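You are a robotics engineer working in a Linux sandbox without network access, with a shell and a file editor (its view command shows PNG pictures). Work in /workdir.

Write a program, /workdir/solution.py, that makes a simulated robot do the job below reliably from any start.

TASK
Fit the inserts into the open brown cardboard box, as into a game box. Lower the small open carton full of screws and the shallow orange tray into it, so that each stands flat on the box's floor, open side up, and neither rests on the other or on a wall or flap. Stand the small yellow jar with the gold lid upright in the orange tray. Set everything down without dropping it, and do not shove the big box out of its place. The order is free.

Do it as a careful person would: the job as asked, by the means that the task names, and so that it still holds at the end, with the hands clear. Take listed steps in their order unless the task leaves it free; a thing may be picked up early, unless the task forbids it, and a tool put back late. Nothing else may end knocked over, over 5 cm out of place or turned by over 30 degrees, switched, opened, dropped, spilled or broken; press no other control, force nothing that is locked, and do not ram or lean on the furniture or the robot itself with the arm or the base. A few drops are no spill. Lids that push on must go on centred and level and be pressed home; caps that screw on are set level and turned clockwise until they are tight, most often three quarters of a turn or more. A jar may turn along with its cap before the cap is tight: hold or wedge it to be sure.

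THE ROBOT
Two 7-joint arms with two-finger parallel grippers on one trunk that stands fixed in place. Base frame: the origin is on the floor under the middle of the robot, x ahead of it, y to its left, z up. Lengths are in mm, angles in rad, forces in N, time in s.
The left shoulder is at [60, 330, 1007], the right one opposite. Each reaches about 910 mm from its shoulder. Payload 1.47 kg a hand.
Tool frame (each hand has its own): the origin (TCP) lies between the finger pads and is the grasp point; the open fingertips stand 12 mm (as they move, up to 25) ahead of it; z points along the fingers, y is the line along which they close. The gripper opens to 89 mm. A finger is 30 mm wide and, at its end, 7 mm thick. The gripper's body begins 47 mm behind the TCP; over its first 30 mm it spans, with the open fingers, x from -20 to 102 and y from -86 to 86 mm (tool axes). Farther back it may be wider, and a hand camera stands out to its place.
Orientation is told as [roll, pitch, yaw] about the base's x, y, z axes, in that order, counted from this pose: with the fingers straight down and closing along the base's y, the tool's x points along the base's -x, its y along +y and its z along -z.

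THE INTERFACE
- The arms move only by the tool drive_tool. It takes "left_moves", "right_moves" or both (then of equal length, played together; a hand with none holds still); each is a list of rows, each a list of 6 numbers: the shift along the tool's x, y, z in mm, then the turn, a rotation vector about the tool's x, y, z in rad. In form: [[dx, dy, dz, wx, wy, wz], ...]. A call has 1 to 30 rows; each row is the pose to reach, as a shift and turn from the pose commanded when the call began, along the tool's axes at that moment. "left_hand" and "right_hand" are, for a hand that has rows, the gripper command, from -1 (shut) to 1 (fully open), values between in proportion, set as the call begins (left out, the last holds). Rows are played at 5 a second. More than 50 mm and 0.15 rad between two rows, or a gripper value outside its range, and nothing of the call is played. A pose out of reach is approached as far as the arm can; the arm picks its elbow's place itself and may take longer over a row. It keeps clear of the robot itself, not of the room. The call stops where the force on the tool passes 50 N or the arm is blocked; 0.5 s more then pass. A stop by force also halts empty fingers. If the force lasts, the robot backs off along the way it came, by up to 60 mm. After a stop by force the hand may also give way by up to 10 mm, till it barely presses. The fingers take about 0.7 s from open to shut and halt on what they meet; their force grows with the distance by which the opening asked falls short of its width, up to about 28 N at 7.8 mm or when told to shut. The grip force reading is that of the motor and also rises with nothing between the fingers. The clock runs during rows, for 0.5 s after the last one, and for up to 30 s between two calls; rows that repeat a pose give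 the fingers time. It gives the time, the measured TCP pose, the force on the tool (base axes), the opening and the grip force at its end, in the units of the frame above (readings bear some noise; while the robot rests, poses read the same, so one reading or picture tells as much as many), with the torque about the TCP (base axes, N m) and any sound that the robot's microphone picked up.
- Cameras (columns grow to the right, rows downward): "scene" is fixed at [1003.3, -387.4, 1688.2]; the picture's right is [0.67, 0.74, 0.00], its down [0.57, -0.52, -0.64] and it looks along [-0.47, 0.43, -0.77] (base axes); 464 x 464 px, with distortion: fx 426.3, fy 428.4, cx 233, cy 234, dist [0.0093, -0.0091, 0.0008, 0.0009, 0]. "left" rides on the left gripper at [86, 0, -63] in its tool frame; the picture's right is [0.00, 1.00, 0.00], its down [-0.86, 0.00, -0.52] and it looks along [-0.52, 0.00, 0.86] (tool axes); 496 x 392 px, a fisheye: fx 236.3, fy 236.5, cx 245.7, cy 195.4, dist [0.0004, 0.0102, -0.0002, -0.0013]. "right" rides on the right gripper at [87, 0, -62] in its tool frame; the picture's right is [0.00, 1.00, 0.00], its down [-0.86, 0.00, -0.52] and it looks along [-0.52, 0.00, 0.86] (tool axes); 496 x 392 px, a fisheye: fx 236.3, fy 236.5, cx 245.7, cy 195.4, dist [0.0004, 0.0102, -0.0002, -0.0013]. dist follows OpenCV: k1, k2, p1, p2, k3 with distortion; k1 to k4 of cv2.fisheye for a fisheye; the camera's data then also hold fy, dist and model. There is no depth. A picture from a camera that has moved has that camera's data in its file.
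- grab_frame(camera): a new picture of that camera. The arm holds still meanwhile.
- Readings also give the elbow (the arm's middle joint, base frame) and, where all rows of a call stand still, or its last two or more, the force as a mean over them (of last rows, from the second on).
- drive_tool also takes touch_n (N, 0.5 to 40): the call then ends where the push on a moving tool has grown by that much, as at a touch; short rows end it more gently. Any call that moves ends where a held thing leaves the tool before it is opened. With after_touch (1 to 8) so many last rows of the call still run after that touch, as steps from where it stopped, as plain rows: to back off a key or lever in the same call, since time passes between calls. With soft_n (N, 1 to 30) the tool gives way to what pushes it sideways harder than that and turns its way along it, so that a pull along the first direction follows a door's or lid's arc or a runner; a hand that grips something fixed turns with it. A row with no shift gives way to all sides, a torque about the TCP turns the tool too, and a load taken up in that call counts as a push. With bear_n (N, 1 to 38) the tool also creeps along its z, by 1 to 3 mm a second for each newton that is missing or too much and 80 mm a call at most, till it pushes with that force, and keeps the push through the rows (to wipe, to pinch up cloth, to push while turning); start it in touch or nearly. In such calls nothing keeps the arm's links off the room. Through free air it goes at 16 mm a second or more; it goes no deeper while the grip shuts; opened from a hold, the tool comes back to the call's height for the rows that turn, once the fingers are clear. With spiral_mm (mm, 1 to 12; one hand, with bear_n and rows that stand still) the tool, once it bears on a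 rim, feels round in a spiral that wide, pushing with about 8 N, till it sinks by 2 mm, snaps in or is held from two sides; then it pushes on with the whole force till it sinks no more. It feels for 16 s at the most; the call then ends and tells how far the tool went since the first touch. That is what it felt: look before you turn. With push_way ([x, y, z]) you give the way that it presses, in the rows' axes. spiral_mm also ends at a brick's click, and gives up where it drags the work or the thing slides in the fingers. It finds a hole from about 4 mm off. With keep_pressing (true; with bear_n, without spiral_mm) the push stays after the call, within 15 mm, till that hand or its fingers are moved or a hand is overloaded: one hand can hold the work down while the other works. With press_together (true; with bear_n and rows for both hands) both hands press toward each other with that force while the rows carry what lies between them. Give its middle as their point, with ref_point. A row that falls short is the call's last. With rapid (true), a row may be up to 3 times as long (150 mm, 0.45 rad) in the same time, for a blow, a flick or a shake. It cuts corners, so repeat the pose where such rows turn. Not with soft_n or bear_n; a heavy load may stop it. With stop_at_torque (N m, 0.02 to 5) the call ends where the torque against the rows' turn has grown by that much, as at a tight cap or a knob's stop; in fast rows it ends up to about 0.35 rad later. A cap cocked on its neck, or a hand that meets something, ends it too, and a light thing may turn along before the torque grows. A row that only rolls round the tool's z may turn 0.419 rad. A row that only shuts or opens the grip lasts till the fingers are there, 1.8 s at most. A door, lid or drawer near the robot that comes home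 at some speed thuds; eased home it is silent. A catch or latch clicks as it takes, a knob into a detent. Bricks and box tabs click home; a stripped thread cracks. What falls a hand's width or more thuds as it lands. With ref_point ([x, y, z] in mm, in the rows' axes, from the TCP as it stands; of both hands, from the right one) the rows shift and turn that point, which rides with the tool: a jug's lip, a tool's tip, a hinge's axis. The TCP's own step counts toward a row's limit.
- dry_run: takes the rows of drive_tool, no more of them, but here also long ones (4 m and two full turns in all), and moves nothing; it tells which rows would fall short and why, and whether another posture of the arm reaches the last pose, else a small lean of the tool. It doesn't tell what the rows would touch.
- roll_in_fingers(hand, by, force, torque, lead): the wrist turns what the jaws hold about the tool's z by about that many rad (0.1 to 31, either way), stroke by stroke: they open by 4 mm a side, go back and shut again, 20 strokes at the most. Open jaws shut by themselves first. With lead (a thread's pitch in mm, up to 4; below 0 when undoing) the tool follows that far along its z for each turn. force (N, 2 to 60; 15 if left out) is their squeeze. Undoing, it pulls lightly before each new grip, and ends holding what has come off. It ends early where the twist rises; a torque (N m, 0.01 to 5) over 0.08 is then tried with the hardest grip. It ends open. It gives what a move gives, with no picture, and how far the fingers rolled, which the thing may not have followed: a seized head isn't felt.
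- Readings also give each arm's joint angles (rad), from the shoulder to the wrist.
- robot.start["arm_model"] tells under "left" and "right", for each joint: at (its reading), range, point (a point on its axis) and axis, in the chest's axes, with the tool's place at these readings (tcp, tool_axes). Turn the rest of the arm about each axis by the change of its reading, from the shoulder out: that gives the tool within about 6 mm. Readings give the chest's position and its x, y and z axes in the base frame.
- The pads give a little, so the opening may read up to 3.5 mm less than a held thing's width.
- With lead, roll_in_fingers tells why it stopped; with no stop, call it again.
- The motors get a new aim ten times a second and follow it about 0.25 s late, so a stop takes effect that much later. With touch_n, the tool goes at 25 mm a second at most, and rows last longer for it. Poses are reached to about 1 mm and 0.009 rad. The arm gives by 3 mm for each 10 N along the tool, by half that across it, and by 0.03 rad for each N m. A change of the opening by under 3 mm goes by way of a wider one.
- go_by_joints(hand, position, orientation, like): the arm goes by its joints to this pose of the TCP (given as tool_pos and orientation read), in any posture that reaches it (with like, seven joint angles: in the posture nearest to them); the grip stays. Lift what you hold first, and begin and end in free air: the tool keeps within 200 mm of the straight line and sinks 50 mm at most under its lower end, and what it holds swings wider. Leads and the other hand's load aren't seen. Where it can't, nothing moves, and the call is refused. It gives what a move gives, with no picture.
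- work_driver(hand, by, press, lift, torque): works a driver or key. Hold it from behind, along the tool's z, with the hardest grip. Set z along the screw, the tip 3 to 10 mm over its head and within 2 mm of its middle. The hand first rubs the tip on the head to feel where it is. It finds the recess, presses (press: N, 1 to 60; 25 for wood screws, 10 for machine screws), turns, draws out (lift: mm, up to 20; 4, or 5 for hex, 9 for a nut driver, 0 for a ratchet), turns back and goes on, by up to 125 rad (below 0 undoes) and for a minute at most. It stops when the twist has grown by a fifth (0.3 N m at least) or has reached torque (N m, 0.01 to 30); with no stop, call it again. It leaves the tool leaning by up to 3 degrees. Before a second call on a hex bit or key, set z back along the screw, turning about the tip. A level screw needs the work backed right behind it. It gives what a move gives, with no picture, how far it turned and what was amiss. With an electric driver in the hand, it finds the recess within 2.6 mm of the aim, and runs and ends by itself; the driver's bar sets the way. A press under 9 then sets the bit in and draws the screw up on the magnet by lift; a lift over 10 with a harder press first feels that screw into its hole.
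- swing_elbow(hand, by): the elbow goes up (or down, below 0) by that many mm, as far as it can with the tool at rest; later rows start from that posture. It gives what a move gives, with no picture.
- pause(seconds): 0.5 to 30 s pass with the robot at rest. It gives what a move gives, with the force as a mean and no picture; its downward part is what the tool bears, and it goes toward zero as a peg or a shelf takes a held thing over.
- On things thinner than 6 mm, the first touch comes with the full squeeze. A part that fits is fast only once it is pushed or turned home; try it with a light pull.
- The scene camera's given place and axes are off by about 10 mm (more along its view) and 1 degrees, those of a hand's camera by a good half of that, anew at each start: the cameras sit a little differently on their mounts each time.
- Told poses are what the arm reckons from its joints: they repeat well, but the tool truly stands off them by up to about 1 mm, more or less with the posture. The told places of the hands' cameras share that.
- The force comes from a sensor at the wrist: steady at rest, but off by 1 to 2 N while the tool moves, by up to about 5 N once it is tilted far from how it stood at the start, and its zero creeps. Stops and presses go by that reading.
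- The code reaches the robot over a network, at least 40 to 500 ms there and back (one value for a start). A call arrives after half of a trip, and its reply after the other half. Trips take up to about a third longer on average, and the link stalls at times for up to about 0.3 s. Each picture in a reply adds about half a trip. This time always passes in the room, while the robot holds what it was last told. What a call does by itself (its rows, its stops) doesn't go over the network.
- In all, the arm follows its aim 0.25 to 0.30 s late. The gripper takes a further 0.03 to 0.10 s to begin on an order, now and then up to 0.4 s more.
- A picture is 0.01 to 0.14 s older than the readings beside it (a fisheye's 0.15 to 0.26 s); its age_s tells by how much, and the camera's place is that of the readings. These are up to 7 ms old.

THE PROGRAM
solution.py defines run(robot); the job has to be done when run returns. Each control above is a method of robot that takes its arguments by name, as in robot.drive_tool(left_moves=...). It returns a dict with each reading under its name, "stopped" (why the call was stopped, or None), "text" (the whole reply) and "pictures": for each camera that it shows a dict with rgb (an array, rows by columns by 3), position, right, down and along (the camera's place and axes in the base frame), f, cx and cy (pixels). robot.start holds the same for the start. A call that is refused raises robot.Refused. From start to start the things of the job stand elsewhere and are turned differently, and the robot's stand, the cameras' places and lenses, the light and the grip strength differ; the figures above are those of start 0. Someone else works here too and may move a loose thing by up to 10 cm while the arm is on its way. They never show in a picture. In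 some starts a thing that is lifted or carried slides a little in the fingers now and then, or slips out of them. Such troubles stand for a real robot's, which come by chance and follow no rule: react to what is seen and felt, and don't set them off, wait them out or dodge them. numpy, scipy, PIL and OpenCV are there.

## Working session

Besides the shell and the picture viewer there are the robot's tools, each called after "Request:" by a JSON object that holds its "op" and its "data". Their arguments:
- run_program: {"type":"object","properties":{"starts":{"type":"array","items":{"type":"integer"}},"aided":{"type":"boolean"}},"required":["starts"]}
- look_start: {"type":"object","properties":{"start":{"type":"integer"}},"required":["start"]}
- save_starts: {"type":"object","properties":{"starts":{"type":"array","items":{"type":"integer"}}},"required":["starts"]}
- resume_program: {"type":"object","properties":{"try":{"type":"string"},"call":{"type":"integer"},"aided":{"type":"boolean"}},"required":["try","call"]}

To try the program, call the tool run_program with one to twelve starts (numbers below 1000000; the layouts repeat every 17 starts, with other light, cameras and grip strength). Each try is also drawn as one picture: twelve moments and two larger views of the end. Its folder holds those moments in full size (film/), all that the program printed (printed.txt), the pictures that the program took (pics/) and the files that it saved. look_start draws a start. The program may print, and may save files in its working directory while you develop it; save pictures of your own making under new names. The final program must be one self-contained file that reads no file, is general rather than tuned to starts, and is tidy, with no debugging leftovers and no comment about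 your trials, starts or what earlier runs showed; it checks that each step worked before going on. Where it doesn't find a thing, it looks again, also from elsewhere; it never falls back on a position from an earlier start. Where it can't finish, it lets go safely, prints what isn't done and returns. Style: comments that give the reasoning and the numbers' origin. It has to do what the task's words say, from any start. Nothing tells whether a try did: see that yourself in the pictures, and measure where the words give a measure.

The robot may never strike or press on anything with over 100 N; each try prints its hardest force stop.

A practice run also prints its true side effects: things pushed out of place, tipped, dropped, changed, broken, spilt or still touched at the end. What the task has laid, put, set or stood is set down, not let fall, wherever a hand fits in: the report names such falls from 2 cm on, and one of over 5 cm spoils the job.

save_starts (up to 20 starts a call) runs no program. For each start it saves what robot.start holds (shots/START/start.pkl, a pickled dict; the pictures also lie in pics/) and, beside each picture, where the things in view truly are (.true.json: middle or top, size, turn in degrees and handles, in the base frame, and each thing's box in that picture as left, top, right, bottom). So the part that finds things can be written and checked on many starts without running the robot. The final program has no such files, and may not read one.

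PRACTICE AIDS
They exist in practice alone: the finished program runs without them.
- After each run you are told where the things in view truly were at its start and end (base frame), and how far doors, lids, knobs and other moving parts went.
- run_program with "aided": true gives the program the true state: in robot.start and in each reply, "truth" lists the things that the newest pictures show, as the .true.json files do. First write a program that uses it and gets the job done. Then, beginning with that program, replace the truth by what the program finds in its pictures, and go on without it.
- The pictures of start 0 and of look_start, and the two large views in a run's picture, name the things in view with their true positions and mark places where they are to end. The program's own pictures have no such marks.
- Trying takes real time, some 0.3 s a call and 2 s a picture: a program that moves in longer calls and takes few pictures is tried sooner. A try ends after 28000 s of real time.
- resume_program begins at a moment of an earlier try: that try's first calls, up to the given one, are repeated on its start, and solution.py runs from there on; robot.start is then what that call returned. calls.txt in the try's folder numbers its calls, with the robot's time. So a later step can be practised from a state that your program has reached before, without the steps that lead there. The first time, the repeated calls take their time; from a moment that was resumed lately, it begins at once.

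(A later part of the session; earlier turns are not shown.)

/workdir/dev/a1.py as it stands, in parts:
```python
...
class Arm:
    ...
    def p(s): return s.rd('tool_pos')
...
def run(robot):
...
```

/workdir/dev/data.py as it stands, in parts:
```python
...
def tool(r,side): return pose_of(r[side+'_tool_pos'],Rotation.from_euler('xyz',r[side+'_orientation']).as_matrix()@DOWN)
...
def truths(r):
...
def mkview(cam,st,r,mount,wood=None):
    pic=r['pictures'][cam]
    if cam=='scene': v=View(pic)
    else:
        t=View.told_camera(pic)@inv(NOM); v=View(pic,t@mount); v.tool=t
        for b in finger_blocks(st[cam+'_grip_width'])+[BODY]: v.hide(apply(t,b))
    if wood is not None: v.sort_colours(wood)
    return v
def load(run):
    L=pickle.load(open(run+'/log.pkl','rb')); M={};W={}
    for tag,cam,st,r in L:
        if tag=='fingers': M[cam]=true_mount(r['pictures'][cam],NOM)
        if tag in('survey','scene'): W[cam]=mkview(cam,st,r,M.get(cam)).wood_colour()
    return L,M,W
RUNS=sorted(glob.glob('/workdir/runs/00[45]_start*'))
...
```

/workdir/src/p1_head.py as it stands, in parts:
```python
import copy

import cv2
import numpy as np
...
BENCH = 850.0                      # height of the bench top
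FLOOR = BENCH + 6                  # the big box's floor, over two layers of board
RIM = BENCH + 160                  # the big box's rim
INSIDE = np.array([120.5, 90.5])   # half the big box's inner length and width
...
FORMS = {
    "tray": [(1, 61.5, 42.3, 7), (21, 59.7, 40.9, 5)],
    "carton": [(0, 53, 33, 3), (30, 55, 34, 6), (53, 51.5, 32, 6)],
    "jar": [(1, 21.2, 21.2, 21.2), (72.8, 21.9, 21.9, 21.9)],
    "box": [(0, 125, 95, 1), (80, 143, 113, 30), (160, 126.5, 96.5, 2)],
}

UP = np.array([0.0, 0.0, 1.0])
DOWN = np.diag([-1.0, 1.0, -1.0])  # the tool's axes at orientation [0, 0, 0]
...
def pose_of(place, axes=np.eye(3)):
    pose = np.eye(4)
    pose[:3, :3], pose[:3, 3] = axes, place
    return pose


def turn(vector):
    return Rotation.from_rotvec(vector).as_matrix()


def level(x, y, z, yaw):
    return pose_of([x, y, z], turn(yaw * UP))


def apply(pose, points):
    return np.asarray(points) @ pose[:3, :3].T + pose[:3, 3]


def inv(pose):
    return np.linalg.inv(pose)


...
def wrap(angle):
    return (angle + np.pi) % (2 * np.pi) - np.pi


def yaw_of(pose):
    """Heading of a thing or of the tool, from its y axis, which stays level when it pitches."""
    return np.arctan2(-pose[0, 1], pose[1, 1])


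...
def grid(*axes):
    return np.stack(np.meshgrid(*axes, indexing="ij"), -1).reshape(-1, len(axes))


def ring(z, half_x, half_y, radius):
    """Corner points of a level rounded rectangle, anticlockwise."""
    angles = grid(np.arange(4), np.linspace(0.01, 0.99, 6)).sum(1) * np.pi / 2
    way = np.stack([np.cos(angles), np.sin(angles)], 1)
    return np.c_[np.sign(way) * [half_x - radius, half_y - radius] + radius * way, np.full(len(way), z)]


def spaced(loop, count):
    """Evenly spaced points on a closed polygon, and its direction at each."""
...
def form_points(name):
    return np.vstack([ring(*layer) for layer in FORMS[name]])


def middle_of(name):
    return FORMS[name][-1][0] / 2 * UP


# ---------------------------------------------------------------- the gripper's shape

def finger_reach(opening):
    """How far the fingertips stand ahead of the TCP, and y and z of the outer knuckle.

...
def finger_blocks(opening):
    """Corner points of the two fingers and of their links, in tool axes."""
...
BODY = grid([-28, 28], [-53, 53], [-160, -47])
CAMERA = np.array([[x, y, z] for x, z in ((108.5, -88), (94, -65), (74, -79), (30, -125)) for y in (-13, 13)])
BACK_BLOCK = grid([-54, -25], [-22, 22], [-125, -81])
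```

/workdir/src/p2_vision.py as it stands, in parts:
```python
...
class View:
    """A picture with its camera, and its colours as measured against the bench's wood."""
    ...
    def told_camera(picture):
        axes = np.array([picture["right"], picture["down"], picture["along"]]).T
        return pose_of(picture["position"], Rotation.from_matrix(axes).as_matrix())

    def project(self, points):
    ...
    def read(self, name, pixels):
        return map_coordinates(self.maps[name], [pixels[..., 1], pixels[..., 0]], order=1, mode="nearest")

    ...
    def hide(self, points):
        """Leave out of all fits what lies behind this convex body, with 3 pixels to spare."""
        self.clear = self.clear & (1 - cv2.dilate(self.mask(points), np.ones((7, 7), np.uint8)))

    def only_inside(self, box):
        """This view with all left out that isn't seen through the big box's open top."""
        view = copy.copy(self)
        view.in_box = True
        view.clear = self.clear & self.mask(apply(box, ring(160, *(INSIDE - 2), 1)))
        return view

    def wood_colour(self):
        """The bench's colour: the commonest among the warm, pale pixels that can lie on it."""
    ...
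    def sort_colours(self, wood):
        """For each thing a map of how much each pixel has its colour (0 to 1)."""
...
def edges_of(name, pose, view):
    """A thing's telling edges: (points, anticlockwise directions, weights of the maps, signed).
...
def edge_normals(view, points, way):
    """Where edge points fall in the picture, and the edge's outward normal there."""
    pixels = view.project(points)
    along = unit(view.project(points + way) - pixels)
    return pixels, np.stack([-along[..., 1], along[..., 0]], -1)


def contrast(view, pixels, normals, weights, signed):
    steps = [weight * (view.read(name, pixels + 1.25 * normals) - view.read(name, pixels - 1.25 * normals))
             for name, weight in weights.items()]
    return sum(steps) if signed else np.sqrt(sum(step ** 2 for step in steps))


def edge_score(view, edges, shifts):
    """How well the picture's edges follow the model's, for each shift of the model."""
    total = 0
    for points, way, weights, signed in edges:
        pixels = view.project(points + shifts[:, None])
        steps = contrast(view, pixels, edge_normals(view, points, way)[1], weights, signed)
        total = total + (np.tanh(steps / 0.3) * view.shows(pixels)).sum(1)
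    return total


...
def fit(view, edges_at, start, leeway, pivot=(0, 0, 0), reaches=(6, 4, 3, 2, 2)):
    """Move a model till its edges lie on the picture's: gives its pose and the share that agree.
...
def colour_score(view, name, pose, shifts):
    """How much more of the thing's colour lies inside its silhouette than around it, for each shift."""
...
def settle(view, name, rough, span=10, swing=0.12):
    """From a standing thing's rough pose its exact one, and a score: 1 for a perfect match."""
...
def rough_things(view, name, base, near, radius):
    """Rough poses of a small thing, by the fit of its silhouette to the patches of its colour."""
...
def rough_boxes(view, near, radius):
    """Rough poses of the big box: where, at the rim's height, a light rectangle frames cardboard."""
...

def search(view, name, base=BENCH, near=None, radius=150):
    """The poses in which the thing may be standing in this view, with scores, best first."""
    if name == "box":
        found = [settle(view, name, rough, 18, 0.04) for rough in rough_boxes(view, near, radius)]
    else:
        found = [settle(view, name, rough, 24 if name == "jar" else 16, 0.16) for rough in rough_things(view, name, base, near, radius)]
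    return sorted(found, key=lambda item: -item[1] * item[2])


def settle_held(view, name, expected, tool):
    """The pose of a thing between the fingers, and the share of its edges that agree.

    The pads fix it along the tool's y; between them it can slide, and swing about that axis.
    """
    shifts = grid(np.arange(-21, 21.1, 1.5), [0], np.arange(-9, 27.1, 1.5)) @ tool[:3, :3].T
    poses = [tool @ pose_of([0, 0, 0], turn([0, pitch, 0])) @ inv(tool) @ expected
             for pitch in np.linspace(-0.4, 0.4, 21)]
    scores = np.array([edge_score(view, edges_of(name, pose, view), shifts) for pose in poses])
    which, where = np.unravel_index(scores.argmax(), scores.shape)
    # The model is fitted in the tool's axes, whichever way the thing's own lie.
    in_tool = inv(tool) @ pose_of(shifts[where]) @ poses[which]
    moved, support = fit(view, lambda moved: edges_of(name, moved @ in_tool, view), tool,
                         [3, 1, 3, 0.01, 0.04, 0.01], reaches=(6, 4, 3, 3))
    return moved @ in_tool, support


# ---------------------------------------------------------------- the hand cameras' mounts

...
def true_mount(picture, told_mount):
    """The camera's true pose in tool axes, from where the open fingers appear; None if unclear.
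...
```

```bash
cd /workdir && python3 - <<'E'
s=open('src/p2_vision.py').read()
s=s.replace('''def contrast(view, pixels, normals, weights, signed):
    steps = [weight * (view.read(name, pixels + 1.25 * normals) - view.read(name, pixels - 1.25 * normals))''','''def contrast(view, pixels, normals, weights, signed, gap=1.25):
    steps = [weight * (view.read(name, pixels + gap * normals) - view.read(name, pixels - gap * normals))''')
s=s.replace('def edge_score(view, edges, shifts):','def edge_score(view, edges, shifts, gap=1.25):')
s=s.replace('edge_normals(view, points, way)[1], weights, signed)\n        total','edge_normals(view, points, way)[1], weights, signed, gap)\n        total')
a=s.index('def settle_held'); b=s.index("# ---------------------------------------------------------------- the hand cameras' mounts")
s=s[:a]+'''def slid(hold, x, z, pitch):
    """A held thing's pose in tool axes after it has slid and swung between the pads."""
    return pose_of([x, 0, z], turn([0, pitch, 0])) @ hold


def settle_held(view, name, tool, hold):
    """The pose in tool axes of a thing between the fingers, and the share of its edges that agree."""
    slides = grid(np.arange(-20, 20.1, 2), [0], np.arange(-10, 26.1, 2))
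    pitches = np.linspace(-0.48, 0.48, 25)
    scores = []
    for pitch in pitches:
        pose, shifts = tool @ slid(hold, 0, 0, pitch), slides @ tool[:3, :3].T
        scores.append(edge_score(view, edges_of(name, pose, view), shifts, gap=3.5)
                      + 60 * colour_score(view, name, pose, shifts))
    which, where = np.unravel_index(np.argmax(scores), (len(pitches), len(slides)))
    found = []
    for start in (hold, slid(hold, slides[where, 0], slides[where, 2], pitches[which])):
        moved, support = fit(view, lambda moved: edges_of(name, moved @ start, view), tool,
                             [3, 0.5, 3, 0, 0.04, 0], reaches=(6, 4, 3, 3))
        found.append((inv(tool) @ moved @ start, support))
    # A slide is believed only if it explains the picture clearly better.
    return found[1] if found[1][1] > found[0][1] + 0.06 else found[0]


'''+s[b:]
open('src/p2_vision.py','w').write(s)
E
cat > dev/t.py <<'E'
exec(open('dev/data.py').read())
import time
from multiprocessing import Pool
cv2.setNumThreads(1)
def one(run):
    L,M,W=load(run); o=[]; rng=np.random.default_rng(0); hold=None
    for i,(tag,cam,st,r) in enumerate(L):
        T=truths(r); n=tag.split()[0]; k=tag.split()[-1]
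        if k in('lifted','over','mid','down'):
            v=mkview(cam,st,r,M.get(cam),W[cam]); tl=v.tool
            if n in T: hold=inv(tl)@T[n]; ok=T[n+'_tilt']<1.5 and abs(hold[0,3])<15
            elif k=='lifted': ok=False
            if not ok: continue
            for pp in (0,1):
                t=time.time(); p,s=settle_held(v,n,tl,slid(hold,pp*rng.uniform(-10,10),pp*rng.uniform(-15,0),pp*rng.uniform(-.25,.25))); t=time.time()-t
                d=(apply(p,middle_of(n))-apply(hold,middle_of(n)))
                rv=Rotation.from_matrix(p[:3,:3]@hold[:3,:3].T).as_rotvec()
                o.append((n+' '+('out' if k in('lifted','over') else k),run[-7:],i,np.r_[d,np.degrees(rv[1]),s,colour_score(v,n,tl@p,np.zeros((1,3)))[0],t],pp))
    return o
with Pool(2) as p: O=sum(p.map(one,RUNS),[])
for n in sorted({o[0] for o in O}):
    Z=np.array([o[3] for o in O if o[0]==n]); print(n,len(Z),'min',Z.min(0),'max',Z.max(0),[(o[1][-3:],o[2],o[4]) for o in O if o[0]==n and np.abs(o[3][:4]).max()>4])
E
OMP_NUM_THREADS=1 python3 dev/t.py; python3 -c "
import pickle
for s in (0,2,7):
    d=pickle.load(open(f'/workdir/shots/{s}/start.pkl','rb')); print([k for k in d], d['chest position'])"
```

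```text
carton down 20 min [-14.03  -1.12 -15.95 -10.31   0.38   0.22   0.42] max [ 6.48  1.19 24.64  8.12  0.62  0.4   0.52] [('rt1', 17, 1), ('t13', 17, 0), ('t13', 17, 1), ('rt2', 17, 1), ('rt4', 17, 1), ('rt5', 17, 1), ('rt6', 17, 1)]
carton mid 20 min [-4.54 -1.4  -2.27 -1.07  0.42  0.41  0.42] max [ 2.34  0.99 22.14  9.63  0.67  0.69  0.48] [('rt1', 16, 1), ('t13', 16, 1), ('rt4', 16, 1), ('rt5', 16, 1), ('rt8', 16, 1)]
carton out 40 min [-11.52  -1.73  -4.24  -0.89   0.39   0.17   0.42] max [ 3.03  1.52 19.42  8.81  0.72  0.69  0.8 ] [('rt3', 15, 1), ('t13', 15, 1), ('t15', 15, 1), ('rt4', 14, 1), ('rt4', 15, 1), ('rt5', 14, 1), ('rt5', 15, 1), ('rt6', 14, 1), ('rt6', 15, 1), ('rt8', 15, 1)]
jar down 20 min [-24.26  -0.71  -9.44 -38.31   0.27   0.5    0.46] max [ 3.83  1.17  7.54 38.46  0.86  0.83  0.62] [('rt1', 24, 1), ('rt3', 24, 1), ('t13', 24, 1), ('t15', 24, 1), ('rt2', 24, 1), ('rt4', 24, 1), ('rt5', 24, 1), ('rt6', 24, 1), ('rt8', 24, 1), ('rt9', 24, 1)]
jar mid 20 min [-20.71  -0.96 -13.38 -36.39   0.39   0.43   0.46] max [ 5.7   0.85  0.86 21.72  0.88  0.87  0.54] [('rt1', 23, 1), ('rt3', 23, 1), ('t13', 23, 1), ('t15', 23, 1), ('rt2', 23, 1), ('rt4', 23, 1), ('rt5', 23, 1), ('rt6', 23, 1), ('rt8', 23, 1), ('rt9', 23, 1)]
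jar out 38 min [-12.15  -1.81  -8.08 -40.19   0.38   0.46   0.46] max [3.66 1.17 1.42 0.95 0.97 0.94 0.55] [('rt1', 21, 1), ('rt1', 22, 1), ('rt3', 21, 1), ('rt3', 22, 1), ('t13', 21, 1), ('t13', 22, 1), ('t15', 21, 1), ('t15', 22, 1), ('rt2', 21, 1), ('rt2', 22, 1), ('rt4', 21, 1), ('rt5', 22, 1), ('rt6', 22, 1), ('rt8', 21, 1), ('rt8', 22, 1), ('rt9', 21, 1), ('rt9', 22, 1)]
tray down 16 min [-6.92 -1.93 -5.74 -0.67  0.    0.    0.3 ] max [0.74 1.31 0.79 4.22 0.9  1.   0.47] [('rt3', 10, 0), ('rt3', 10, 1), ('t13', 10, 0), ('t13', 10, 1), ('rt2', 10, 1), ('rt4', 10, 0), ('rt4', 10, 1), ('rt9', 10, 1)]
tray mid 16 min [-5.02 -0.81 -3.91 -2.8   0.    0.    0.29] max [2.23 0.44 1.07 1.83 0.87 0.99 0.47] [('t15', 9, 1)]
tray out 30 min [-1.45 -1.5  -2.47 -1.93  0.48  0.56  0.28] max [2.25 1.21 1.9  1.73 0.97 1.   0.38] []
['stopped', 'text', 'time', 'left_tool_pos', 'left_orientation', 'left_wrist_force', 'left_moment', 'left_grip_width', 'left_gripper_force', 'left_joint angles', 'left_elbow', 'right_tool_pos', 'right_orientation', 'right_wrist_force', 'right_moment', 'right_grip_width', 'right_gripper_force', 'right_joint angles', 'right_elbow', 'chest position', 'chest axes', 'pictures', 'arm_model'] [-0.3, 0.0, 1007.1]
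['stopped', 'text', 'time', 'left_tool_pos', 'left_orientation', 'left_wrist_force', 'left_moment', 'left_grip_width', 'left_gripper_force', 'left_joint angles', 'left_elbow', 'right_tool_pos', 'right_orientation', 'right_wrist_force', 'right_moment', 'right_grip_width', 'right_gripper_force', 'right_joint angles', 'right_elbow', 'chest position', 'chest axes', 'pictures', 'arm_model'] [0.1, 0.1, 1007.1]
['stopped', 'text', 'time', 'left_tool_pos', 'left_orientation', 'left_wrist_force', 'left_moment', 'left_grip_width', 'left_gripper_force', 'left_joint angles', 'left_elbow', 'right_tool_pos', 'right_orientation', 'right_wrist_force', 'right_moment', 'right_grip_width', 'right_gripper_force', 'right_joint angles', 'right_elbow', 'chest position', 'chest axes', 'pictures', 'arm_model'] [0.0, -0.1, 1007.1]
```

```bash
cd /workdir && cat > src/p3_arm.py <<'E'
# ---------------------------------------------------------------- the arms

class Trouble(Exception):
    """A step has not worked; the message tells what was seen or felt."""


class Arm:
    """One arm with its hand and its camera."""

    def __init__(self, robot, side):
        self.robot, self.side = robot, side
        self.sign = 1 if side == "left" else -1
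        self.shoulder = np.add(robot.start["chest position"], [60, 330 * self.sign, 0])
        self.reply = robot.start
        self.told_mount = inv(self.tool) @ View.told_camera(robot.start["pictures"][side])
        self.mount = self.told_mount
        self.wood = None
        self.least_width = 0   # while it carries a thing: the opening under which that has been lost

    def reading(self, name):
        return np.asarray(self.reply[f"{self.side}_{name}"], float)

    @property
    def place(self):
        return self.reading("tool_pos")

    @property
    def tool(self):
        return pose_of(self.place, Rotation.from_euler("xyz", self.reading("orientation")).as_matrix() @ DOWN)

    @property
    def width(self):
        return float(self.reading("grip_width"))

    def polar(self, place):
        """Bearing, level distance and height of a place from the shoulder."""
        x, y, z = place - self.shoulder
        return np.array([np.arctan2(y, x), np.hypot(x, y), z])

    def wrist_turn(self, pose):
        """The tool's heading against the arm's; the last joint can't pass 0 or a full turn."""
        return (yaw_of(pose) - self.polar(pose[:3, 3])[0]) % (2 * np.pi)

    def lean(self, place):
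        """The least outward lean of the fingers with which the arm reaches a place.

        By the arm's model the wrist lies 247 mm behind the TCP and 76 mm inward of the tool's
        axis; 638 mm from the shoulder to the wrist still leaves the elbow a little bent.
        """
        _, distance, height = self.polar(place)
        leans = np.linspace(0, 0.7, 141)
        spans = np.hypot(distance - 247 * np.sin(leans) - 76 * np.cos(leans),
                         height + 247 * np.cos(leans) - 76 * np.sin(leans))
        return leans[np.argmax(spans <= max(638, spans.min()))]

    def leaned(self, pose):
        """The pose as the arm can take it."""
        place = pose[:3, 3]
        bearing = self.polar(place)[0]
        return pose_of(place, turn(self.lean(place) * np.array([np.sin(bearing), -np.cos(bearing), 0])) @ pose[:3, :3])

    def path_to(self, goal, step):
        """Poses at most step apart that swing round the shoulder and keep the wrist off its limit."""
        start = self.tool
        # The last joint's reading tells on which side of its limit the wrist is.
        by_joint = self.sign * self.reading("joint angles")[6] + np.pi
        first = by_joint + wrap(self.wrist_turn(start) - by_joint)
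        last = self.wrist_turn(goal)
        if abs(wrap(last - first)) < 0.2:
            last = first + wrap(last - first)
        ends = np.array([[*self.polar(start[:3, 3]), first], [*self.polar(goal[:3, 3]), last]])

        def plain(share):
            bearing, distance, height, wrist = ends[0] + share * (ends[1] - ends[0])
            place = self.shoulder + [distance * np.cos(bearing), distance * np.sin(bearing), height]
            return self.leaned(pointing_down(*place, bearing + wrist))

        tilts = [rotation_between(plain(0), start), rotation_between(plain(1), self.leaned(goal))]
        fine = [plain(share) @ pose_of([0, 0, 0], turn(tilts[0] + share * (tilts[1] - tilts[0])))
                for share in np.linspace(0, 1, 300)]
        # A row may turn by 0.15 rad; 0.11 leaves room for rounding to these poses.
        rows = np.cumsum([0] + [max(np.linalg.norm((b - a)[:3, 3]) / step, np.linalg.norm(rotation_between(a, b)) / 0.11)
                                for a, b in zip(fine, fine[1:])])
        count = int(rows[-1]) + 1
        return [fine[k] for k in np.searchsorted(rows, np.linspace(0, rows[-1], count + 1)[1:])]

    def play(self, poses, opening=None, **options):
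        """Drive through these poses; True if a touch ended it."""
        if opening is not None:
            options[f"{self.side}_hand"] = 2 * opening / 89 - 1
        for first in range(0, len(poses), 30):
            start = self.tool
            rows = [[*(inv(start) @ pose)[:3, 3].tolist(), *rotation_between(start, pose).tolist()]
                    for pose in poses[first:first + 30]]
            self.reply = self.robot.drive_tool(**{f"{self.side}_moves": rows}, **options)
            stopped = self.reply["stopped"]
            if self.width < self.least_width:
                raise Trouble("it slipped out of the fingers")
            if stopped and "as much as was asked" in stopped:
                return True
            if stopped:
                raise Trouble(f"the arm stopped: {stopped}")
        return False

    def go(self, goal, step=36, opening=None, **options):
        """Move the tool to a pose, step mm a row; True if a touch ended the move before."""
        for _ in range(3):
            poses = self.path_to(goal, step)
            # The last pose is repeated since the arm follows late and pictures are late too.
            if self.play(poses + poses[-1:], opening, **options):
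                return True
            if np.linalg.norm(self.place - goal[:3, 3]) < 2.5 and np.linalg.norm(rotation_between(self.tool, poses[-1])) < 0.03:
                return False
        raise Trouble(f"the {self.side} arm doesn't reach {goal[:3, 3].round()}")

    def rise(self, height, step=25):
        """Straight up, if the tool is lower than that."""
        if self.place[2] < height - 5:
            self.go(pointing_down(*self.place[:2], height, yaw_of(self.tool)), step)

    def travel(self, goal, step=36, opening=None):
        """To a pose at or over the carrying height, by a way that stays over it."""
        self.rise(CARRY)
        self.go(goal, step, opening)

    def grip(self, opening):
        self.least_width = 0
        self.play([self.tool] * 4, opening)

    def picture(self):
        return self.robot.grab_frame(camera=self.side)["pictures"][self.side]

    def look(self):
        """What the hand's camera shows beside the hand itself."""
        view = View(self.picture(), self.tool @ self.mount)
        for block in finger_blocks(self.width) + [BODY]:
            view.hide(apply(self.tool, block))
        if self.wood is None:
            self.wood = view.wood_colour()
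        view.sort_colours(self.wood)
        return view

    def lookout(self, x, y, z, yaw):
        """A pose given for the left arm, mirrored for the right one."""
        return pointing_down(x, self.sign * y, z, self.sign * yaw)

    def calibrate(self):
        """Find the camera's true mount; a dark background may hide the fingers, so try several."""
        for lookout in LOOKOUTS:
            self.travel(self.lookout(*lookout), opening=89)
            mount = true_mount(self.picture(), self.told_mount)
            if mount is not None:
                self.mount = mount
                return
        raise Trouble(f"the {self.side} camera doesn't show its fingers clearly")

    def park(self):
        self.rise(PARK[2])
        self.go(self.lookout(*PARK))
E
python3 - <<'E'
s=open('/workdir/src/p1_head.py').read()
s=s.replace('''def apply(pose, points):''','''def pointing_down(x, y, z, yaw):
    """A pose of the tool with its fingers straight down; at yaw 0 its camera is on the robot's side."""
    return level(x, y, z, yaw) @ pose_of([0, 0, 0], DOWN)


def raised(pose, by):
    return pose_of(by * UP) @ pose


def rotation_between(first, second):
    return Rotation.from_matrix(first[:3, :3].T @ second[:3, :3]).as_rotvec()


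def apply(pose, points):''')
s=s.replace('''

# ---------------------------------------------------------------- the gripper's shape
''','''

def beyond(pose, layer, points):
    """Seen from above, how far points lie outside a layer of a standing thing (below 0: inside)."""
    _, half_x, half_y, radius = layer
    over = np.abs(apply(inv(pose), points)[..., :2]) - [half_x - radius, half_y - radius]
    return np.linalg.norm(np.maximum(over, 0), axis=-1) + np.minimum(over.max(-1), 0) - radius


# ---------------------------------------------------------------- the gripper's shape
''')
s+='''

def hand_points(opening):
    """Points all over the hand, close enough that no corner of the box can poke in far between them."""
    shares = np.array([0, 0.25, 0.5])[:, None, None, None]
    points = [(block * (1 - shares) + block[:, None] * shares).reshape(-1, 3)
              for block in finger_blocks(opening) + [BODY, CAMERA, BACK_BLOCK]]
    return np.unique(np.vstack(points).round(1), axis=0)
'''
s=s.replace('''UP = np.array''','''# The TCP's height for carrying: the foot of the longest load, the jar, then clears the rim by 20 mm.
CARRY = RIM + 80

# Poses (x, y, z, yaw) of the left tool. From the lookouts its camera covers its half of the bench.
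PARK = (400, 400, 1150, np.pi)
LOOKOUTS = [(450, 420, 1220, 1.5 * np.pi), (430, 20, 1200, 0.5 * np.pi), (560, 400, 1170, np.pi),
            (300, 520, 1200, 1.5 * np.pi), (520, 180, 1170, np.pi), (550, 520, 1150, 1.3 * np.pi)]

UP = np.array''')
open('/workdir/src/p1_head.py','w').write(s)
E
```

```text
(no output)
```

```bash
cd /workdir && cat > src/p4_job.py <<'E'
# ---------------------------------------------------------------- the job

# The tray goes in first, since the jar needs it and the carton is then set beside it.
ORDER = ["tray", "carton", "jar"]

# How each thing is taken: the TCP's height over its foot, the places (x, y) of its middle in tool
# axes, the openings before and after, and the range of openings read while it is held.
# The tray is nearly as wide as the open jaws, so one long wall is pinched; the heavy carton is
# straddled at its middle. Both sit a little toward the camera, which needs the room in the box.
Grip = namedtuple("Grip", "height places approach release widths")
GRIPS = {
    "tray": Grip(31, [(x, y) for x in (12, 30, 45) for y in (41, -41)], 30, 16, (1.2, 7)),
    "carton": Grip(40, [(4, 0), (14, 0)], 89, 79, (58, 77)),
    "jar": Grip(58, [(0, 0)], 70, 55, (37, 48)),
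}
HOVER = 70    # the fingertips then pass 35 mm over the tallest thing, the jar
TOUCH = 3     # just over the force sensor's error in motion

# The least share of agreeing edges and the least colour score with which a close look is believed.
CONVINCING = {"tray": (0.6, 0.5), "carton": (0.5, 0.45), "jar": (0.62, 0.15), "box": (0.62, 0.35)}


def base_in_box(name):
    return FLOOR + (TRAY_FLOOR[0] if name == "jar" else 0)


def apart(first, second):
    return np.linalg.norm((first - second)[:2, 3])


def spot(view, name, guess):
    """The thing's pose in a close look, near a guess of it; None if it isn't there."""
    least_support, least_colour = CONVINCING[name]
    for pose, support, colour in search(view, name, guess):
        if support > least_support and colour > least_colour:
            # Each form looks the same after half a turn; keep the heading that the guess had.
            return pose @ level(0, 0, 0, np.pi * (np.cos(yaw_of(pose) - yaw_of(guess)) < 0))
    return None


class Job:
    """What is known of the bench, and the steps that fill the box."""

    def __init__(self, robot):
        self.robot = robot
        self.arms = [Arm(robot, "right"), Arm(robot, "left")]
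        self.arm = self.arms[0]   # the one at work; the other is parked
        self.surveys = []
        self.box = None
        self.outside = {}         # poses of the things on the bench
        self.inside = {}          # poses of the things in the box
        self.taken = set()        # things that have been lifted, and so may be in the box
        self.blocked = []         # grasps at which the hand met something

    def use(self, arm):
        if arm is not self.arm:
            self.arm.park()
            self.arm = arm

    def use_nearer(self, pose):
        self.use(min(self.arms, key=lambda arm: arm.polar(pose[:3, 3])[1]))

    # ------------------------------------------------------------ looking

    def survey(self):
        """Calibrate both cameras, look over the bench and find the box."""
        for arm in self.arms:
            self.arm = arm
            arm.calibrate()
            self.surveys.append(arm.look())
            arm.park()
        self.box = self.find("box")

    def views_of_bench(self):
        """The surveys at hand first; then, as long as more are asked for, new ones from elsewhere."""
        yield self.surveys
        for lookout in LOOKOUTS:
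            for arm in sorted(self.arms, key=lambda arm: arm is not self.arm):
                self.use(arm)
                arm.travel(arm.lookout(*lookout), opening=89)
                yield [arm.look()]
        self.arm.park()
        scene = View(self.robot.grab_frame(camera="scene")["pictures"]["scene"])
        scene.sort_colours(scene.wood_colour())
        yield [scene]

    def guesses(self, name):
        """Poses that are worth a close look, the likeliest first."""
        if name in self.outside:
            yield self.outside.pop(name)
        for views in self.views_of_bench():
            found = sorted((item for view in views for item in search(view, name)), key=lambda item: -item[1] * item[2])
            yield from [pose for pose, support, colour in found[:2] if support * colour > 0.15]

    def find(self, name):
        """The pose of the box, or of a thing on the bench, as seen from right above it."""
        for guess in self.guesses(name):
            for _ in range(3):
                if name != "box" and beyond(self.box, FORMS["box"][0], guess[:3, 3]) < 0:
                    break
                self.use_nearer(guess)
                try:
                    self.arm.travel(self.viewpoint(name, guess), opening=89)
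                except Trouble:
                    break
                pose = spot(self.arm.look(), name, guess)
                if pose is None:
                    break
                if apart(pose, guess) < 15:   # seen in the same place from two viewpoints
                    return pose
                guess = pose
        raise Trouble(f"the {name} is nowhere to be seen")

    def viewpoint(self, name, pose):
        """From where a thing is looked at: over its grasp, or for the box with all its rim in view."""
        if name == "box":
            crosswise = np.pi + wrap(2 * (yaw_of(pose) - np.pi / 2)) / 2
            return pointing_down(*pose[:2, 3], RIM + 110, crosswise)
        tool = self.choose_grasp(name, pose)[0]
        return raised(tool, CARRY - tool[2, 3])

    def look_into_box(self, held=None):
        """Measure the box anew; gives the view of its inside. held is (name, pose in tool axes)."""
        for shift in ([0, 0, 0], [-25, 0, 30], [20, 25, 15], [0, -60, 40], [0, 60, 40]):
            self.arm.travel(pose_of(shift) @ self.viewpoint("box", self.box), 25, None if held else 89)
            view = self.arm.look()
            if held:
                view.hide(apply(self.arm.tool @ held[1], form_points(held[0])))
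            box = spot(view, "box", self.box)
            if box is not None:
                moved, self.box = apart(box, self.box), box
                if moved < 6:   # more than the two cameras differ by has to be seen twice
                    return view.only_inside(box)
        raise Trouble("the box can't be made out")

    def inspect(self):
        """With an empty hand, see what stands in the box."""
        view = self.look_into_box()
        for name in reversed(ORDER):   # the taller things hide parts of the tray
            if name in self.taken:
                guess = self.inside.pop(name, raised(self.box, base_in_box(name) - BENCH))
                pose = spot(view, name, guess)
                if pose is not None:
                    self.inside[name] = pose
                    view.hide(apply(pose, form_points(name)))

    def fault(self, name):
        """What is wrong with a thing as last seen; None if it stands as asked. 3 mm are measuring error."""
        if name not in self.inside:
            return f"the {name} isn't seen standing in the box"
        foot = apply(self.inside[name], foot_points(name))
        if name == "jar":
            if "tray" not in self.inside or beyond(self.inside["tray"], TRAY_FLOOR, foot).max() > 3:
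                return "the jar isn't standing in the tray"
        elif beyond(self.box, (0, *INSIDE, 0), foot).max() > 3:
            return f"the {name} leans on a wall"
        elif name == "carton" and "tray" in self.inside and beyond(self.inside["tray"], widest("tray"), foot).min() < -3:
            return "the carton rests on the tray"
        return None

    # ------------------------------------------------------------ planning

    def room_for(self, points, name):
        """The least level distance from these points to the box and to the things other than name."""
        points = points[points[:, 2] < RIM + 8]
        if name in self.inside:
            gaps = [-beyond(self.box, (0, *INSIDE, 0), points)]
        else:   # the flaps hang outward from the rim down to half its height
            _, (waist, *bulge, _), top = FORMS["box"]
            gaps = [beyond(self.box, top, points) - np.interp(points[:, 2] - BENCH, [waist, top[0]], [bulge[0] - top[1], 0])]
        for other, pose in {**self.outside, **self.inside}.items():
            if other != name:
                gaps.append(beyond(pose, widest(other), points[points[:, 2] < top_of(other, pose) + 3]))
        return np.concatenate(gaps).min()

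    def awkwardness(self, tool):
        """A cost, weighed like mm of room, for a wrist near its limit and for a long turn to the pose."""
        wrist = self.arm.wrist_turn(tool)
        return 100 * (abs(wrap(wrist)) < 0.35) + abs(wrist - np.pi) + 1.5 * abs(wrist - self.arm.wrist_turn(self.arm.tool))

    def choose_grasp(self, name, pose):
        """The roomiest grasp: the tool's pose, the thing's pose in tool axes and the room left."""
        grip, options = GRIPS[name], []
        hand = hand_points(grip.approach)
        for spin in np.arange(0, 2 * np.pi - 0.01, np.pi / 8 if name == "jar" else np.pi):
            for x, y in grip.places:
                hold = pose_of([x, y, grip.height], DOWN)
                tool = pose @ level(0, 0, 0, spin) @ inv(hold)
                room = self.room_for(apply(tool, hand), name)
                blocked = any(apart(tool, old) < 10 and abs(wrap(yaw_of(tool) - yaw_of(old))) < 0.3 for old in self.blocked)
                cost = self.awkwardness(tool) + 0.5 * x - 0.05 * y + 40 * blocked + 30 * self.arm.lean(tool[:3, 3])
                options.append((min(room, 25) + 4 * min(room - 8, 0) - cost, tool, hold, room))
        return max(options, key=lambda option: option[0])[1:]

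    def choose_slot(self, name, hold):
        """Where the tool sets a held thing down level with the most room on all sides, and that room.

        The hand has to go in with it. The tray stands across one end, 13 mm from the wall; that leaves
        just enough for the open hand round the carton beside it and for the hand over the jar in it.
        """
        shifts = grid([-65, 65] if name == "tray" else np.arange(-90, 90.1, 1.5), np.arange(-60, 60.1, 1.5), [0])
        options = []
        for spin in np.arange(4) * np.pi / 2:
            thing = level(0, 0, base_in_box(name) - BENCH, spin)
            foot = apply(thing, foot_points(name))
            hand = apply(thing @ inv(hold), hand_points(GRIPS[name].release))
            points = np.vstack([foot, hand[hand[:, 2] < RIM - BENCH + 5]])
            gaps = [*(INSIDE - (points.max(0) + shifts)[:, :2]).T, *(INSIDE + (points.min(0) + shifts)[:, :2]).T]
            for other, pose in self.inside.items():
                pose = inv(self.box) @ pose
                if (name, other) == ("jar", "tray"):
                    gaps.append(-beyond(pose, TRAY_FLOOR, foot + shifts[:, None]).max(1))
                else:
                    low = points[points[:, 2] < top_of(other, pose)]
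                    low = cv2.convexHull(low[:, :2].astype(np.float32))[:, 0]
                    low = spaced(np.c_[low, np.zeros(len(low))], 40)[0]
                    gaps.append(beyond(pose, widest(other), low + shifts[:, None]).min(1))
            # A soft minimum, so that the wider gaps are shared out evenly too.
            roominess = -4 * np.log(np.exp(-np.array(gaps) / 4).sum(0))
            best = roominess.argmax()
            tool = self.box @ pose_of(shifts[best]) @ thing @ inv(hold)
            options.append((roominess[best] - 0.3 * self.awkwardness(tool), tool, np.min(gaps, 0)[best]))
        return max(options, key=lambda option: option[0])[1:]

    # ------------------------------------------------------------ moving things

    def see_again(self, name, pose):
        view = self.arm.look()
        known = self.inside if name in self.inside else self.outside
        pose = spot(view.only_inside(self.box) if name in self.inside else view, name, pose)
        if pose is None:
            raise Trouble("it isn't seen where it was")
        known[name] = pose
        return pose

    def pick(self, name):
        """Take a thing up to the carrying height; gives where the tool took it and its pose in tool axes."""
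        if name not in self.inside:
            self.outside[name] = self.find(name)
        arm, grip, pose = self.arm, GRIPS[name], {**self.outside, **self.inside}[name]
        tool, hold, room = self.choose_grasp(name, pose)
        if room < 0:
            raise Trouble("there is no room for the hand beside it")
        arm.travel(raised(tool, CARRY - tool[2, 3]), opening=grip.approach)
        arm.go(raised(tool, HOVER), 20)
        seen = self.see_again(name, pose)
        if apart(seen, pose) > 8:
            raise Trouble("it has been moved")
        if name == "jar":
            seen = level(*seen[:3, 3], yaw_of(pose))
        tool = seen @ inv(pose) @ tool
        arm.go(raised(tool, HOVER - 5))
        touched = arm.go(tool, 10, touch_n=TOUCH)
        # It may have been moved even now, so look once more before the fingers shut.
        if apart(self.see_again(name, seen), seen) > 7:
            raise Trouble("it has been moved")
        if touched and arm.place[2] > tool[2, 3] + 3:
            self.blocked.append(tool)
            raise Trouble("the hand met something on its way down")
        arm.grip(0)
        if not grip.widths[0] < arm.width < grip.widths[1]:
            arm.grip(grip.approach)
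            raise Trouble("the fingers didn't shut on it as they should")
        arm.least_width = grip.widths[0]
        self.taken.add(name)
        self.inside.pop(name, None)
        return tool, hold

    def lower(self, name, tool):
        """Set the held thing down at this pose of the tool and let go; False if it touched too early or never."""
        arm = self.arm
        arm.travel(raised(tool, CARRY - tool[2, 3]), 25)
        # The last 12 mm go slowly, since the arm stops a quarter of a second late.
        landed = arm.go(raised(tool, 12), 10, touch_n=TOUCH) or arm.go(raised(tool, -10), 2, touch_n=TOUCH)
        if not landed or arm.place[2] > tool[2, 3] + 6:
            return False
        arm.grip(GRIPS[name].release)
        arm.rise(CARRY, 15)
        return True

    def insert(self, name):
        """Bring one thing into its place in the box, or else back to where it was."""
        origin, hold = self.pick(name)
        self.arm.go(raised(origin, 20), 8)
        for _ in range(3):
            self.look_into_box((name, hold))
            tool, room = self.choose_slot(name, hold)
            if room > 2 and self.lower(name, tool):
                self.outside.pop(name, None)
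                self.inside[name] = tool @ hold
                return
        self.lower(name, origin)
        raise Trouble("it doesn't go in as it is held")

    def work(self):
        self.survey()
        tries = dict.fromkeys(ORDER, 0)
        while True:
            wanted = [name for name in ORDER if self.fault(name) and tries[name] < 6]
            if not wanted or (wanted == ["jar"] and self.fault("tray")):
                return
            name = wanted[0]
            tries[name] += 1
            try:
                self.insert(name)
            except Trouble as trouble:
                print(f"{name}: {trouble}")
                self.arm.least_width = 0
                self.arm.rise(CARRY, 15)
            if name in self.taken:
                self.inspect()


def run(robot):
    job = Job(robot)
    try:
        job.work()
    except (Trouble, robot.Refused) as trouble:
        print(f"Giving up: {trouble}")
    job.arm.park()
    faults = [job.fault(name) for name in ORDER if job.fault(name)]
    print("Not done: " + "; ".join(faults) if faults else "Done: carton and tray stand in the box, the jar in the tray.")
E
python3 - <<'E'
s=open('/workdir/src/p1_head.py').read()
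s=s.replace('import copy\n','import copy\nfrom collections import namedtuple\n')
s=s.replace('''
# The TCP's height for carrying''','''TRAY_FLOOR = (3, 56, 37, 8)        # the flat part of the tray's inside

# The TCP's height for carrying''')
s=s.replace('''def middle_of(name):''','''def widest(name):
    return max(FORMS[name], key=lambda layer: layer[1])


def foot_points(name):
    """Points round the place that a thing takes up on the ground."""
    return spaced(ring(0, *widest(name)[1:]), 40)[0]


def top_of(name, pose):
    return pose[2, 3] + FORMS[name][-1][0]


def middle_of(name):''')
open('/workdir/src/p1_head.py','w').write(s)
s=open('/workdir/src/p2_vision.py').read()
a=s.index('def search('); b=s.index('def slid(')
s=s[:a]+'''def search(view, name, guess=None):
    """The poses in which the thing may be standing in this view, with their scores, best first.

    With a guess, the search keeps to its height and to 150 mm around it; else to the bench.
    """
    base, near = (BENCH, None) if guess is None else (guess[2, 3], guess[:3, 3])
    if name == "box":
        roughs, span, swing = list(rough_boxes(view, near, 150)), 18, 0.04
    else:   # the jar's label isn't of its lid's colour, so its rough pose is the rougher
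        roughs, span, swing = list(rough_things(view, name, base, near, 150)), 24 if name == "jar" else 16, 0.16
    found = [settle(view, name, rough, span, swing) for rough in roughs + ([] if guess is None else [guess])]
    return sorted(found, key=lambda item: -item[1] * item[2])


'''+s[b:]
open('/workdir/src/p2_vision.py','w').write(s)
E
cat > dev/hook.py <<'E'


# DEV HOOK
import pickle, sys, traceback
LOG = []
_run, _look, _spot, _picture, _play = run, Arm.look, spot, Arm.picture, Arm.play
def _caller():
    return "/".join(f.name for f in traceback.extract_stack()[-6:-2] if not f.name.startswith("_") and f.name not in ("run", "work", "<module>"))
def picture2(self):
    r = self.robot.grab_frame(camera=self.side)
    LOG.append(dict(tag=_caller(), side=self.side, tool=self.tool, width=self.width, mount=self.mount, told=self.told_mount, wood=self.wood,
                    pic=r["pictures"][self.side], truth=r.get("truth"), time=self.reply["time"], spots=[], force=self.reading("wrist_force")))
    return r["pictures"][self.side]
def spot2(view, name, guess):
    pose = _spot(view, name, guess)
    LOG[-1]["spots"].append((name, guess, pose))
    return pose
MOVES = []
def play2(self, poses, opening=None, **options):
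    try:
        return _play(self, poses, opening, **options)
    finally:
        MOVES.append((self.reply["time"], self.side, poses[-1][:3, 3].round(1), self.place, self.width, self.reading("wrist_force"), self.reply["stopped"], _caller()))
Arm.picture, spot, Arm.play = picture2, spot2, play2
def run(robot):
    try:
        _run(robot)
    finally:
        pickle.dump((LOG, MOVES), open("log.pkl", "wb"))
E
cat > build.sh <<'E'
#!/bin/bash
cd /workdir
python3 - "$@" <<'P'
import sys,glob
parts=[open(f).read().strip('\n') for f in sorted(glob.glob('src/p*.py'))]
s=parts[0]+'\n\n\n'+'\n\n\n'.join(parts[1:])+'\n'
if 'dev' in sys.argv: s+=open('dev/hook.py').read()
open('solution.py','w').write(s); compile(s,'s','exec'); print(len(s.splitlines()),'lines')
P
E
chmod +x build.sh; ./build.sh dev
```

```text
1075 lines
```

Request:
{"op": "run_program", "data": {"starts": [0,7], "aided": true}}

```text
start 0: the program ran to its end; ended at 225 s after 92 calls; force stops 0; side effects: none; picture: runs/006_start0/film.png
truly, at the start (base frame, mm): box of wood screws middle [675.0, 423.0, 876.0], turned -135.0 degrees; orange sponge dish middle [605.0, -302.0, 861.0], turned 170.0 degrees; small wax jar middle [550.0, -410.0, 885.0], turned -90.0 degrees; orange sponge dish top [605.0, -302.0, 853.0], turned 170.0 degrees; open cardboard box middle [549.0, 73.0, 930.0], turned 85.0 degrees; wax jar lid middle [550.0, -410.0, 918.0], turned -90.0 degrees; brass hub cover middle [755.0, -10.0, 877.0], turned -89.0 degrees
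truly, at the end (base frame, mm): box of wood screws middle [675.0, 423.0, 876.0], turned -135.0 degrees; carton top [546.0, 71.0, 856.0], turned 85.0 degrees; orange sponge dish middle [524.0, 8.0, 867.0], turned 175.0 degrees; small wax jar middle [543.0, 14.0, 895.0], turned -5.0 degrees; orange sponge dish top [524.0, 8.0, 859.0], turned 175.0 degrees; open cardboard box middle [549.0, 73.0, 930.0], turned 85.0 degrees; knurled brass nut middle [740.0, -420.0, 859.0], turned -90.0 degrees
truly, parts that move: nail slides from 0 (shut) to 26 (open) mm: 0 at the start, 0 to 0 on the way, 0 at the end; red wire's sleeve slides from -45 (shut) to 45 (open) mm: 0 at the start, 0 to 0 on the way, 0 at the end; blue wire's sleeve slides from -45 (shut) to 45 (open) mm: 0 at the start, 0 to 0 on the way, 0 at the end; heat gun switch slides from 0 (shut) to 14 (open) mm: 0 at the start, 0 to 0 on the way, 0 at the end; kettle switch turns from 0 (shut) to 14 (open) degrees: 0 at the start, 0 to 0 on the way, 0 at the end
carton: it isn't seen where it was
carton: it isn't seen where it was
carton: it isn't seen where it was
carton: it isn't seen where it was
carton: it isn't seen where it was
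carton: it isn't seen where it was
Not done: the carton isn't seen standing in the box

start 7: the program ran to its end; ended at 207 s after 92 calls; force stops 0; side effects: none; picture: runs/006_start7/film.png
truly, at the start (base frame, mm): box of wood screws middle [630.0, 362.0, 876.0], turned -126.0 degrees; carton top [600.0, 50.0, 856.0], turned -90.0 degrees; orange sponge dish middle [537.0, -314.0, 861.0], turned -3.0 degrees; small wax jar middle [550.0, -410.0, 885.0], turned -90.0 degrees; orange sponge dish top [537.0, -314.0, 853.0], turned -3.0 degrees; wax jar lid middle [550.0, -410.0, 918.0], turned -90.0 degrees; open cardboard box middle [597.0, 48.0, 930.0], turned -90.0 degrees
truly, at the end (base frame, mm): box of wood screws middle [630.0, 362.0, 876.0], turned -126.0 degrees; carton top [600.0, 50.0, 856.0], turned -90.0 degrees; orange sponge dish middle [585.0, -13.0, 867.0], turned 0.0 degrees; small wax jar middle [602.0, -7.0, 895.0], turned 23.0 degrees; orange sponge dish top [585.0, -13.0, 859.0], turned 0.0 degrees; knurled brass nut middle [740.0, -420.0, 859.0], turned -90.0 degrees
truly, parts that move: nail slides from 0 (shut) to 26 (open) mm: 0 at the start, 0 to 0 on the way, 0 at the end; red wire's sleeve slides from -45 (shut) to 45 (open) mm: 0 at the start, 0 to 0 on the way, 0 at the end; blue wire's sleeve slides from -45 (shut) to 45 (open) mm: 0 at the start, 0 to 0 on the way, 0 at the end; heat gun switch slides from 0 (shut) to 14 (open) mm: 0 at the start, 0 to 0 on the way, 0 at the end; kettle switch turns from 0 (shut) to 14 (open) degrees: 0 at the start, 0 to 0 on the way, 0 at the end
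carton: it isn't seen where it was
carton: it isn't seen where it was
carton: it isn't seen where it was
carton: it isn't seen where it was
carton: it isn't seen where it was
carton: it isn't seen where it was
Not done: the carton isn't seen standing in the box
```

```bash
cd /workdir && wc -l src/* && cat > dev/d2.py <<'E'
import pickle,glob,sys,os
for f in sorted(glob.glob('/workdir/src/p*.py')): exec(open(f).read())
np.set_printoptions(precision=2,suppress=True,linewidth=170)
NAMES={'box of wood screws':'carton','orange sponge dish':'tray','small wax jar':'jar'}
H={'carton':26,'tray':11,'jar':35}
def truths(e):
    T={}
    for x in e['truth'] or []:
        if x['name'] in NAMES and 'centre' in x and 'yaw' in x:
            n=NAMES[x['name']]; c=x['centre']; T[n]=level(c[0],c[1],c[2]-H[n],np.radians(x['yaw'])); T[n+'_tilt']=x['tilt']
        if x['name']=='open cardboard box' and 'box' not in T:
            a=np.radians(x['yaw']); T['box']=level(*x['centre'][:2],850,a)@pose_of([-2.1,2.8,0])
        if x['name']=='carton': T['box']=level(*x['top'][:2],850,np.radians(x['yaw']))
    return T
def load(run):
    if not run.startswith('/'): run=sorted(glob.glob(f'/workdir/runs/*{run}'))[-1]
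    L,M=pickle.load(open(run+'/log.pkl','rb'))
    for e in L:
        if e['wood'] is None: e['wood']=next((x['wood'] for x in L if x['side']==e['side'] and x['wood'] is not None),None)
    return L,M
def mkview(e):
    v=View(e['pic'],e['tool']@e['mount'])
    for b in finger_blocks(e['width'])+[BODY]: v.hide(apply(e['tool'],b))
    v.sort_colours(e['wood'] if e['wood'] is not None else v.wood_colour()); return v
def draw(v,edges,im=None,k=1,col=(0,255,0)):
    if im is None: im=cv2.resize(v.picture['rgb'][:,:,::-1],None,fx=k,fy=k,interpolation=cv2.INTER_CUBIC)
    for e in edges:
        for u in v.project(e[0]): cv2.circle(im,tuple(((u+.5)*k).astype(int)),1,col,-1)
    return im
def montage(ims,n=3):
    while len(ims)%n: ims.append(ims[0]*0)
    cv2.imwrite('/workdir/dev/v.png',np.vstack([np.hstack(ims[i:i+n]) for i in range(0,len(ims),n)]))
E
cat > dev/ls.py <<'E'
exec(open('/workdir/dev/d2.py').read())
L,M=load(sys.argv[1]); t0,t1=(float(a) for a in sys.argv[2:4]) if len(sys.argv)>3 else (0,1e9)
ev=[]
for i,e in enumerate(L):
    T=truths(e); s=''
    for n,g,p in e['spots']:
        s+=f' {n}:'+('None' if p is None else f'{p[:2,3].round()}{np.degrees(yaw_of(p)):.0f}')+(f' true{T[n][:3,3].round()}{np.degrees(yaw_of(T[n])):.0f}' if n in T else '')
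    ev.append((e['time']+.01,f"   PIC {i} {e['tag'][-28:]}{s}"))
if 'm' in sys.argv:
    for t,side,goal,place,w,F,stop,tag in M: ev.append((t,f"{t:.0f} {side[0]} {tag[-24:]} {place.round()} dz={place[2]-goal[2]:.1f} w={w} F={F.round()} {(stop or '')[:60]}"))
for t,s in sorted(ev):
    if t0<=t<=t1: print(s)
E
cat > dev/sh.py <<'E'
exec(open('/workdir/dev/d2.py').read())
ims=[]
for a in sys.argv[1:]:
    r,*idx=a.split(':'); L,M=load(r)
    for i in idx:
        e=L[int(i)]; v=mkview(e); T=truths(e); im=draw(v,[])
        for n,g,p in e['spots']:
            if n in T: draw(v,edges_of(n,T[n],v),im,col=(255,0,0))
            draw(v,edges_of(n,g if p is None else p,v),im,col=(0,0,255) if p is None else (0,255,0))
        cv2.putText(im,f"{r}:{i} {e['tag'][-20:]}",(5,20),0,0.5,(0,255,255),1); ims.append(im)
montage(ims)
E
python3 dev/ls.py 006_start0 0 125; python3 dev/sh.py 006_start0:9:13:14 006_start7:9:13:14
```

```text
  177 src/p1_head.py
  383 src/p2_vision.py
  159 src/p3_arm.py
  322 src/p4_job.py
 1041 total
   PIC 0 survey/calibrate
   PIC 1 survey/look
   PIC 2 survey/calibrate
   PIC 3 survey/look
   PIC 4 survey/find/look box:[544.  70.]85 true[546.  71. 850.]85
   PIC 5 insert/pick/find/look tray:[ 609. -301.]170 true[ 605. -302.  850.]170
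   PIC 6 insert/pick/see_again/look tray:[ 608. -302.]170 true[ 605. -302.  850.]170
   PIC 7 insert/pick/see_again/look tray:[ 606. -302.]170 true[ 605. -302.  850.]170
   PIC 8 insert/look_into_box/look box:[547.  71.]85 true[546.  71. 850.]85
   PIC 9 inspect/look_into_box/look box:[547.  71.]85 true[546.  71. 850.]85 tray:[527.   9.]175 true[524.   8. 856.]175
   PIC 10 insert/pick/find/look carton:[ 800. -623.]155 true[675. 423. 850.]-135
   PIC 11 insert/pick/see_again/look carton:None true[675. 423. 850.]-135
   PIC 12 insert/pick/find/look carton:[ 800. -623.]155 true[675. 423. 850.]-135
   PIC 13 insert/pick/see_again/look carton:None true[675. 423. 850.]-135
```

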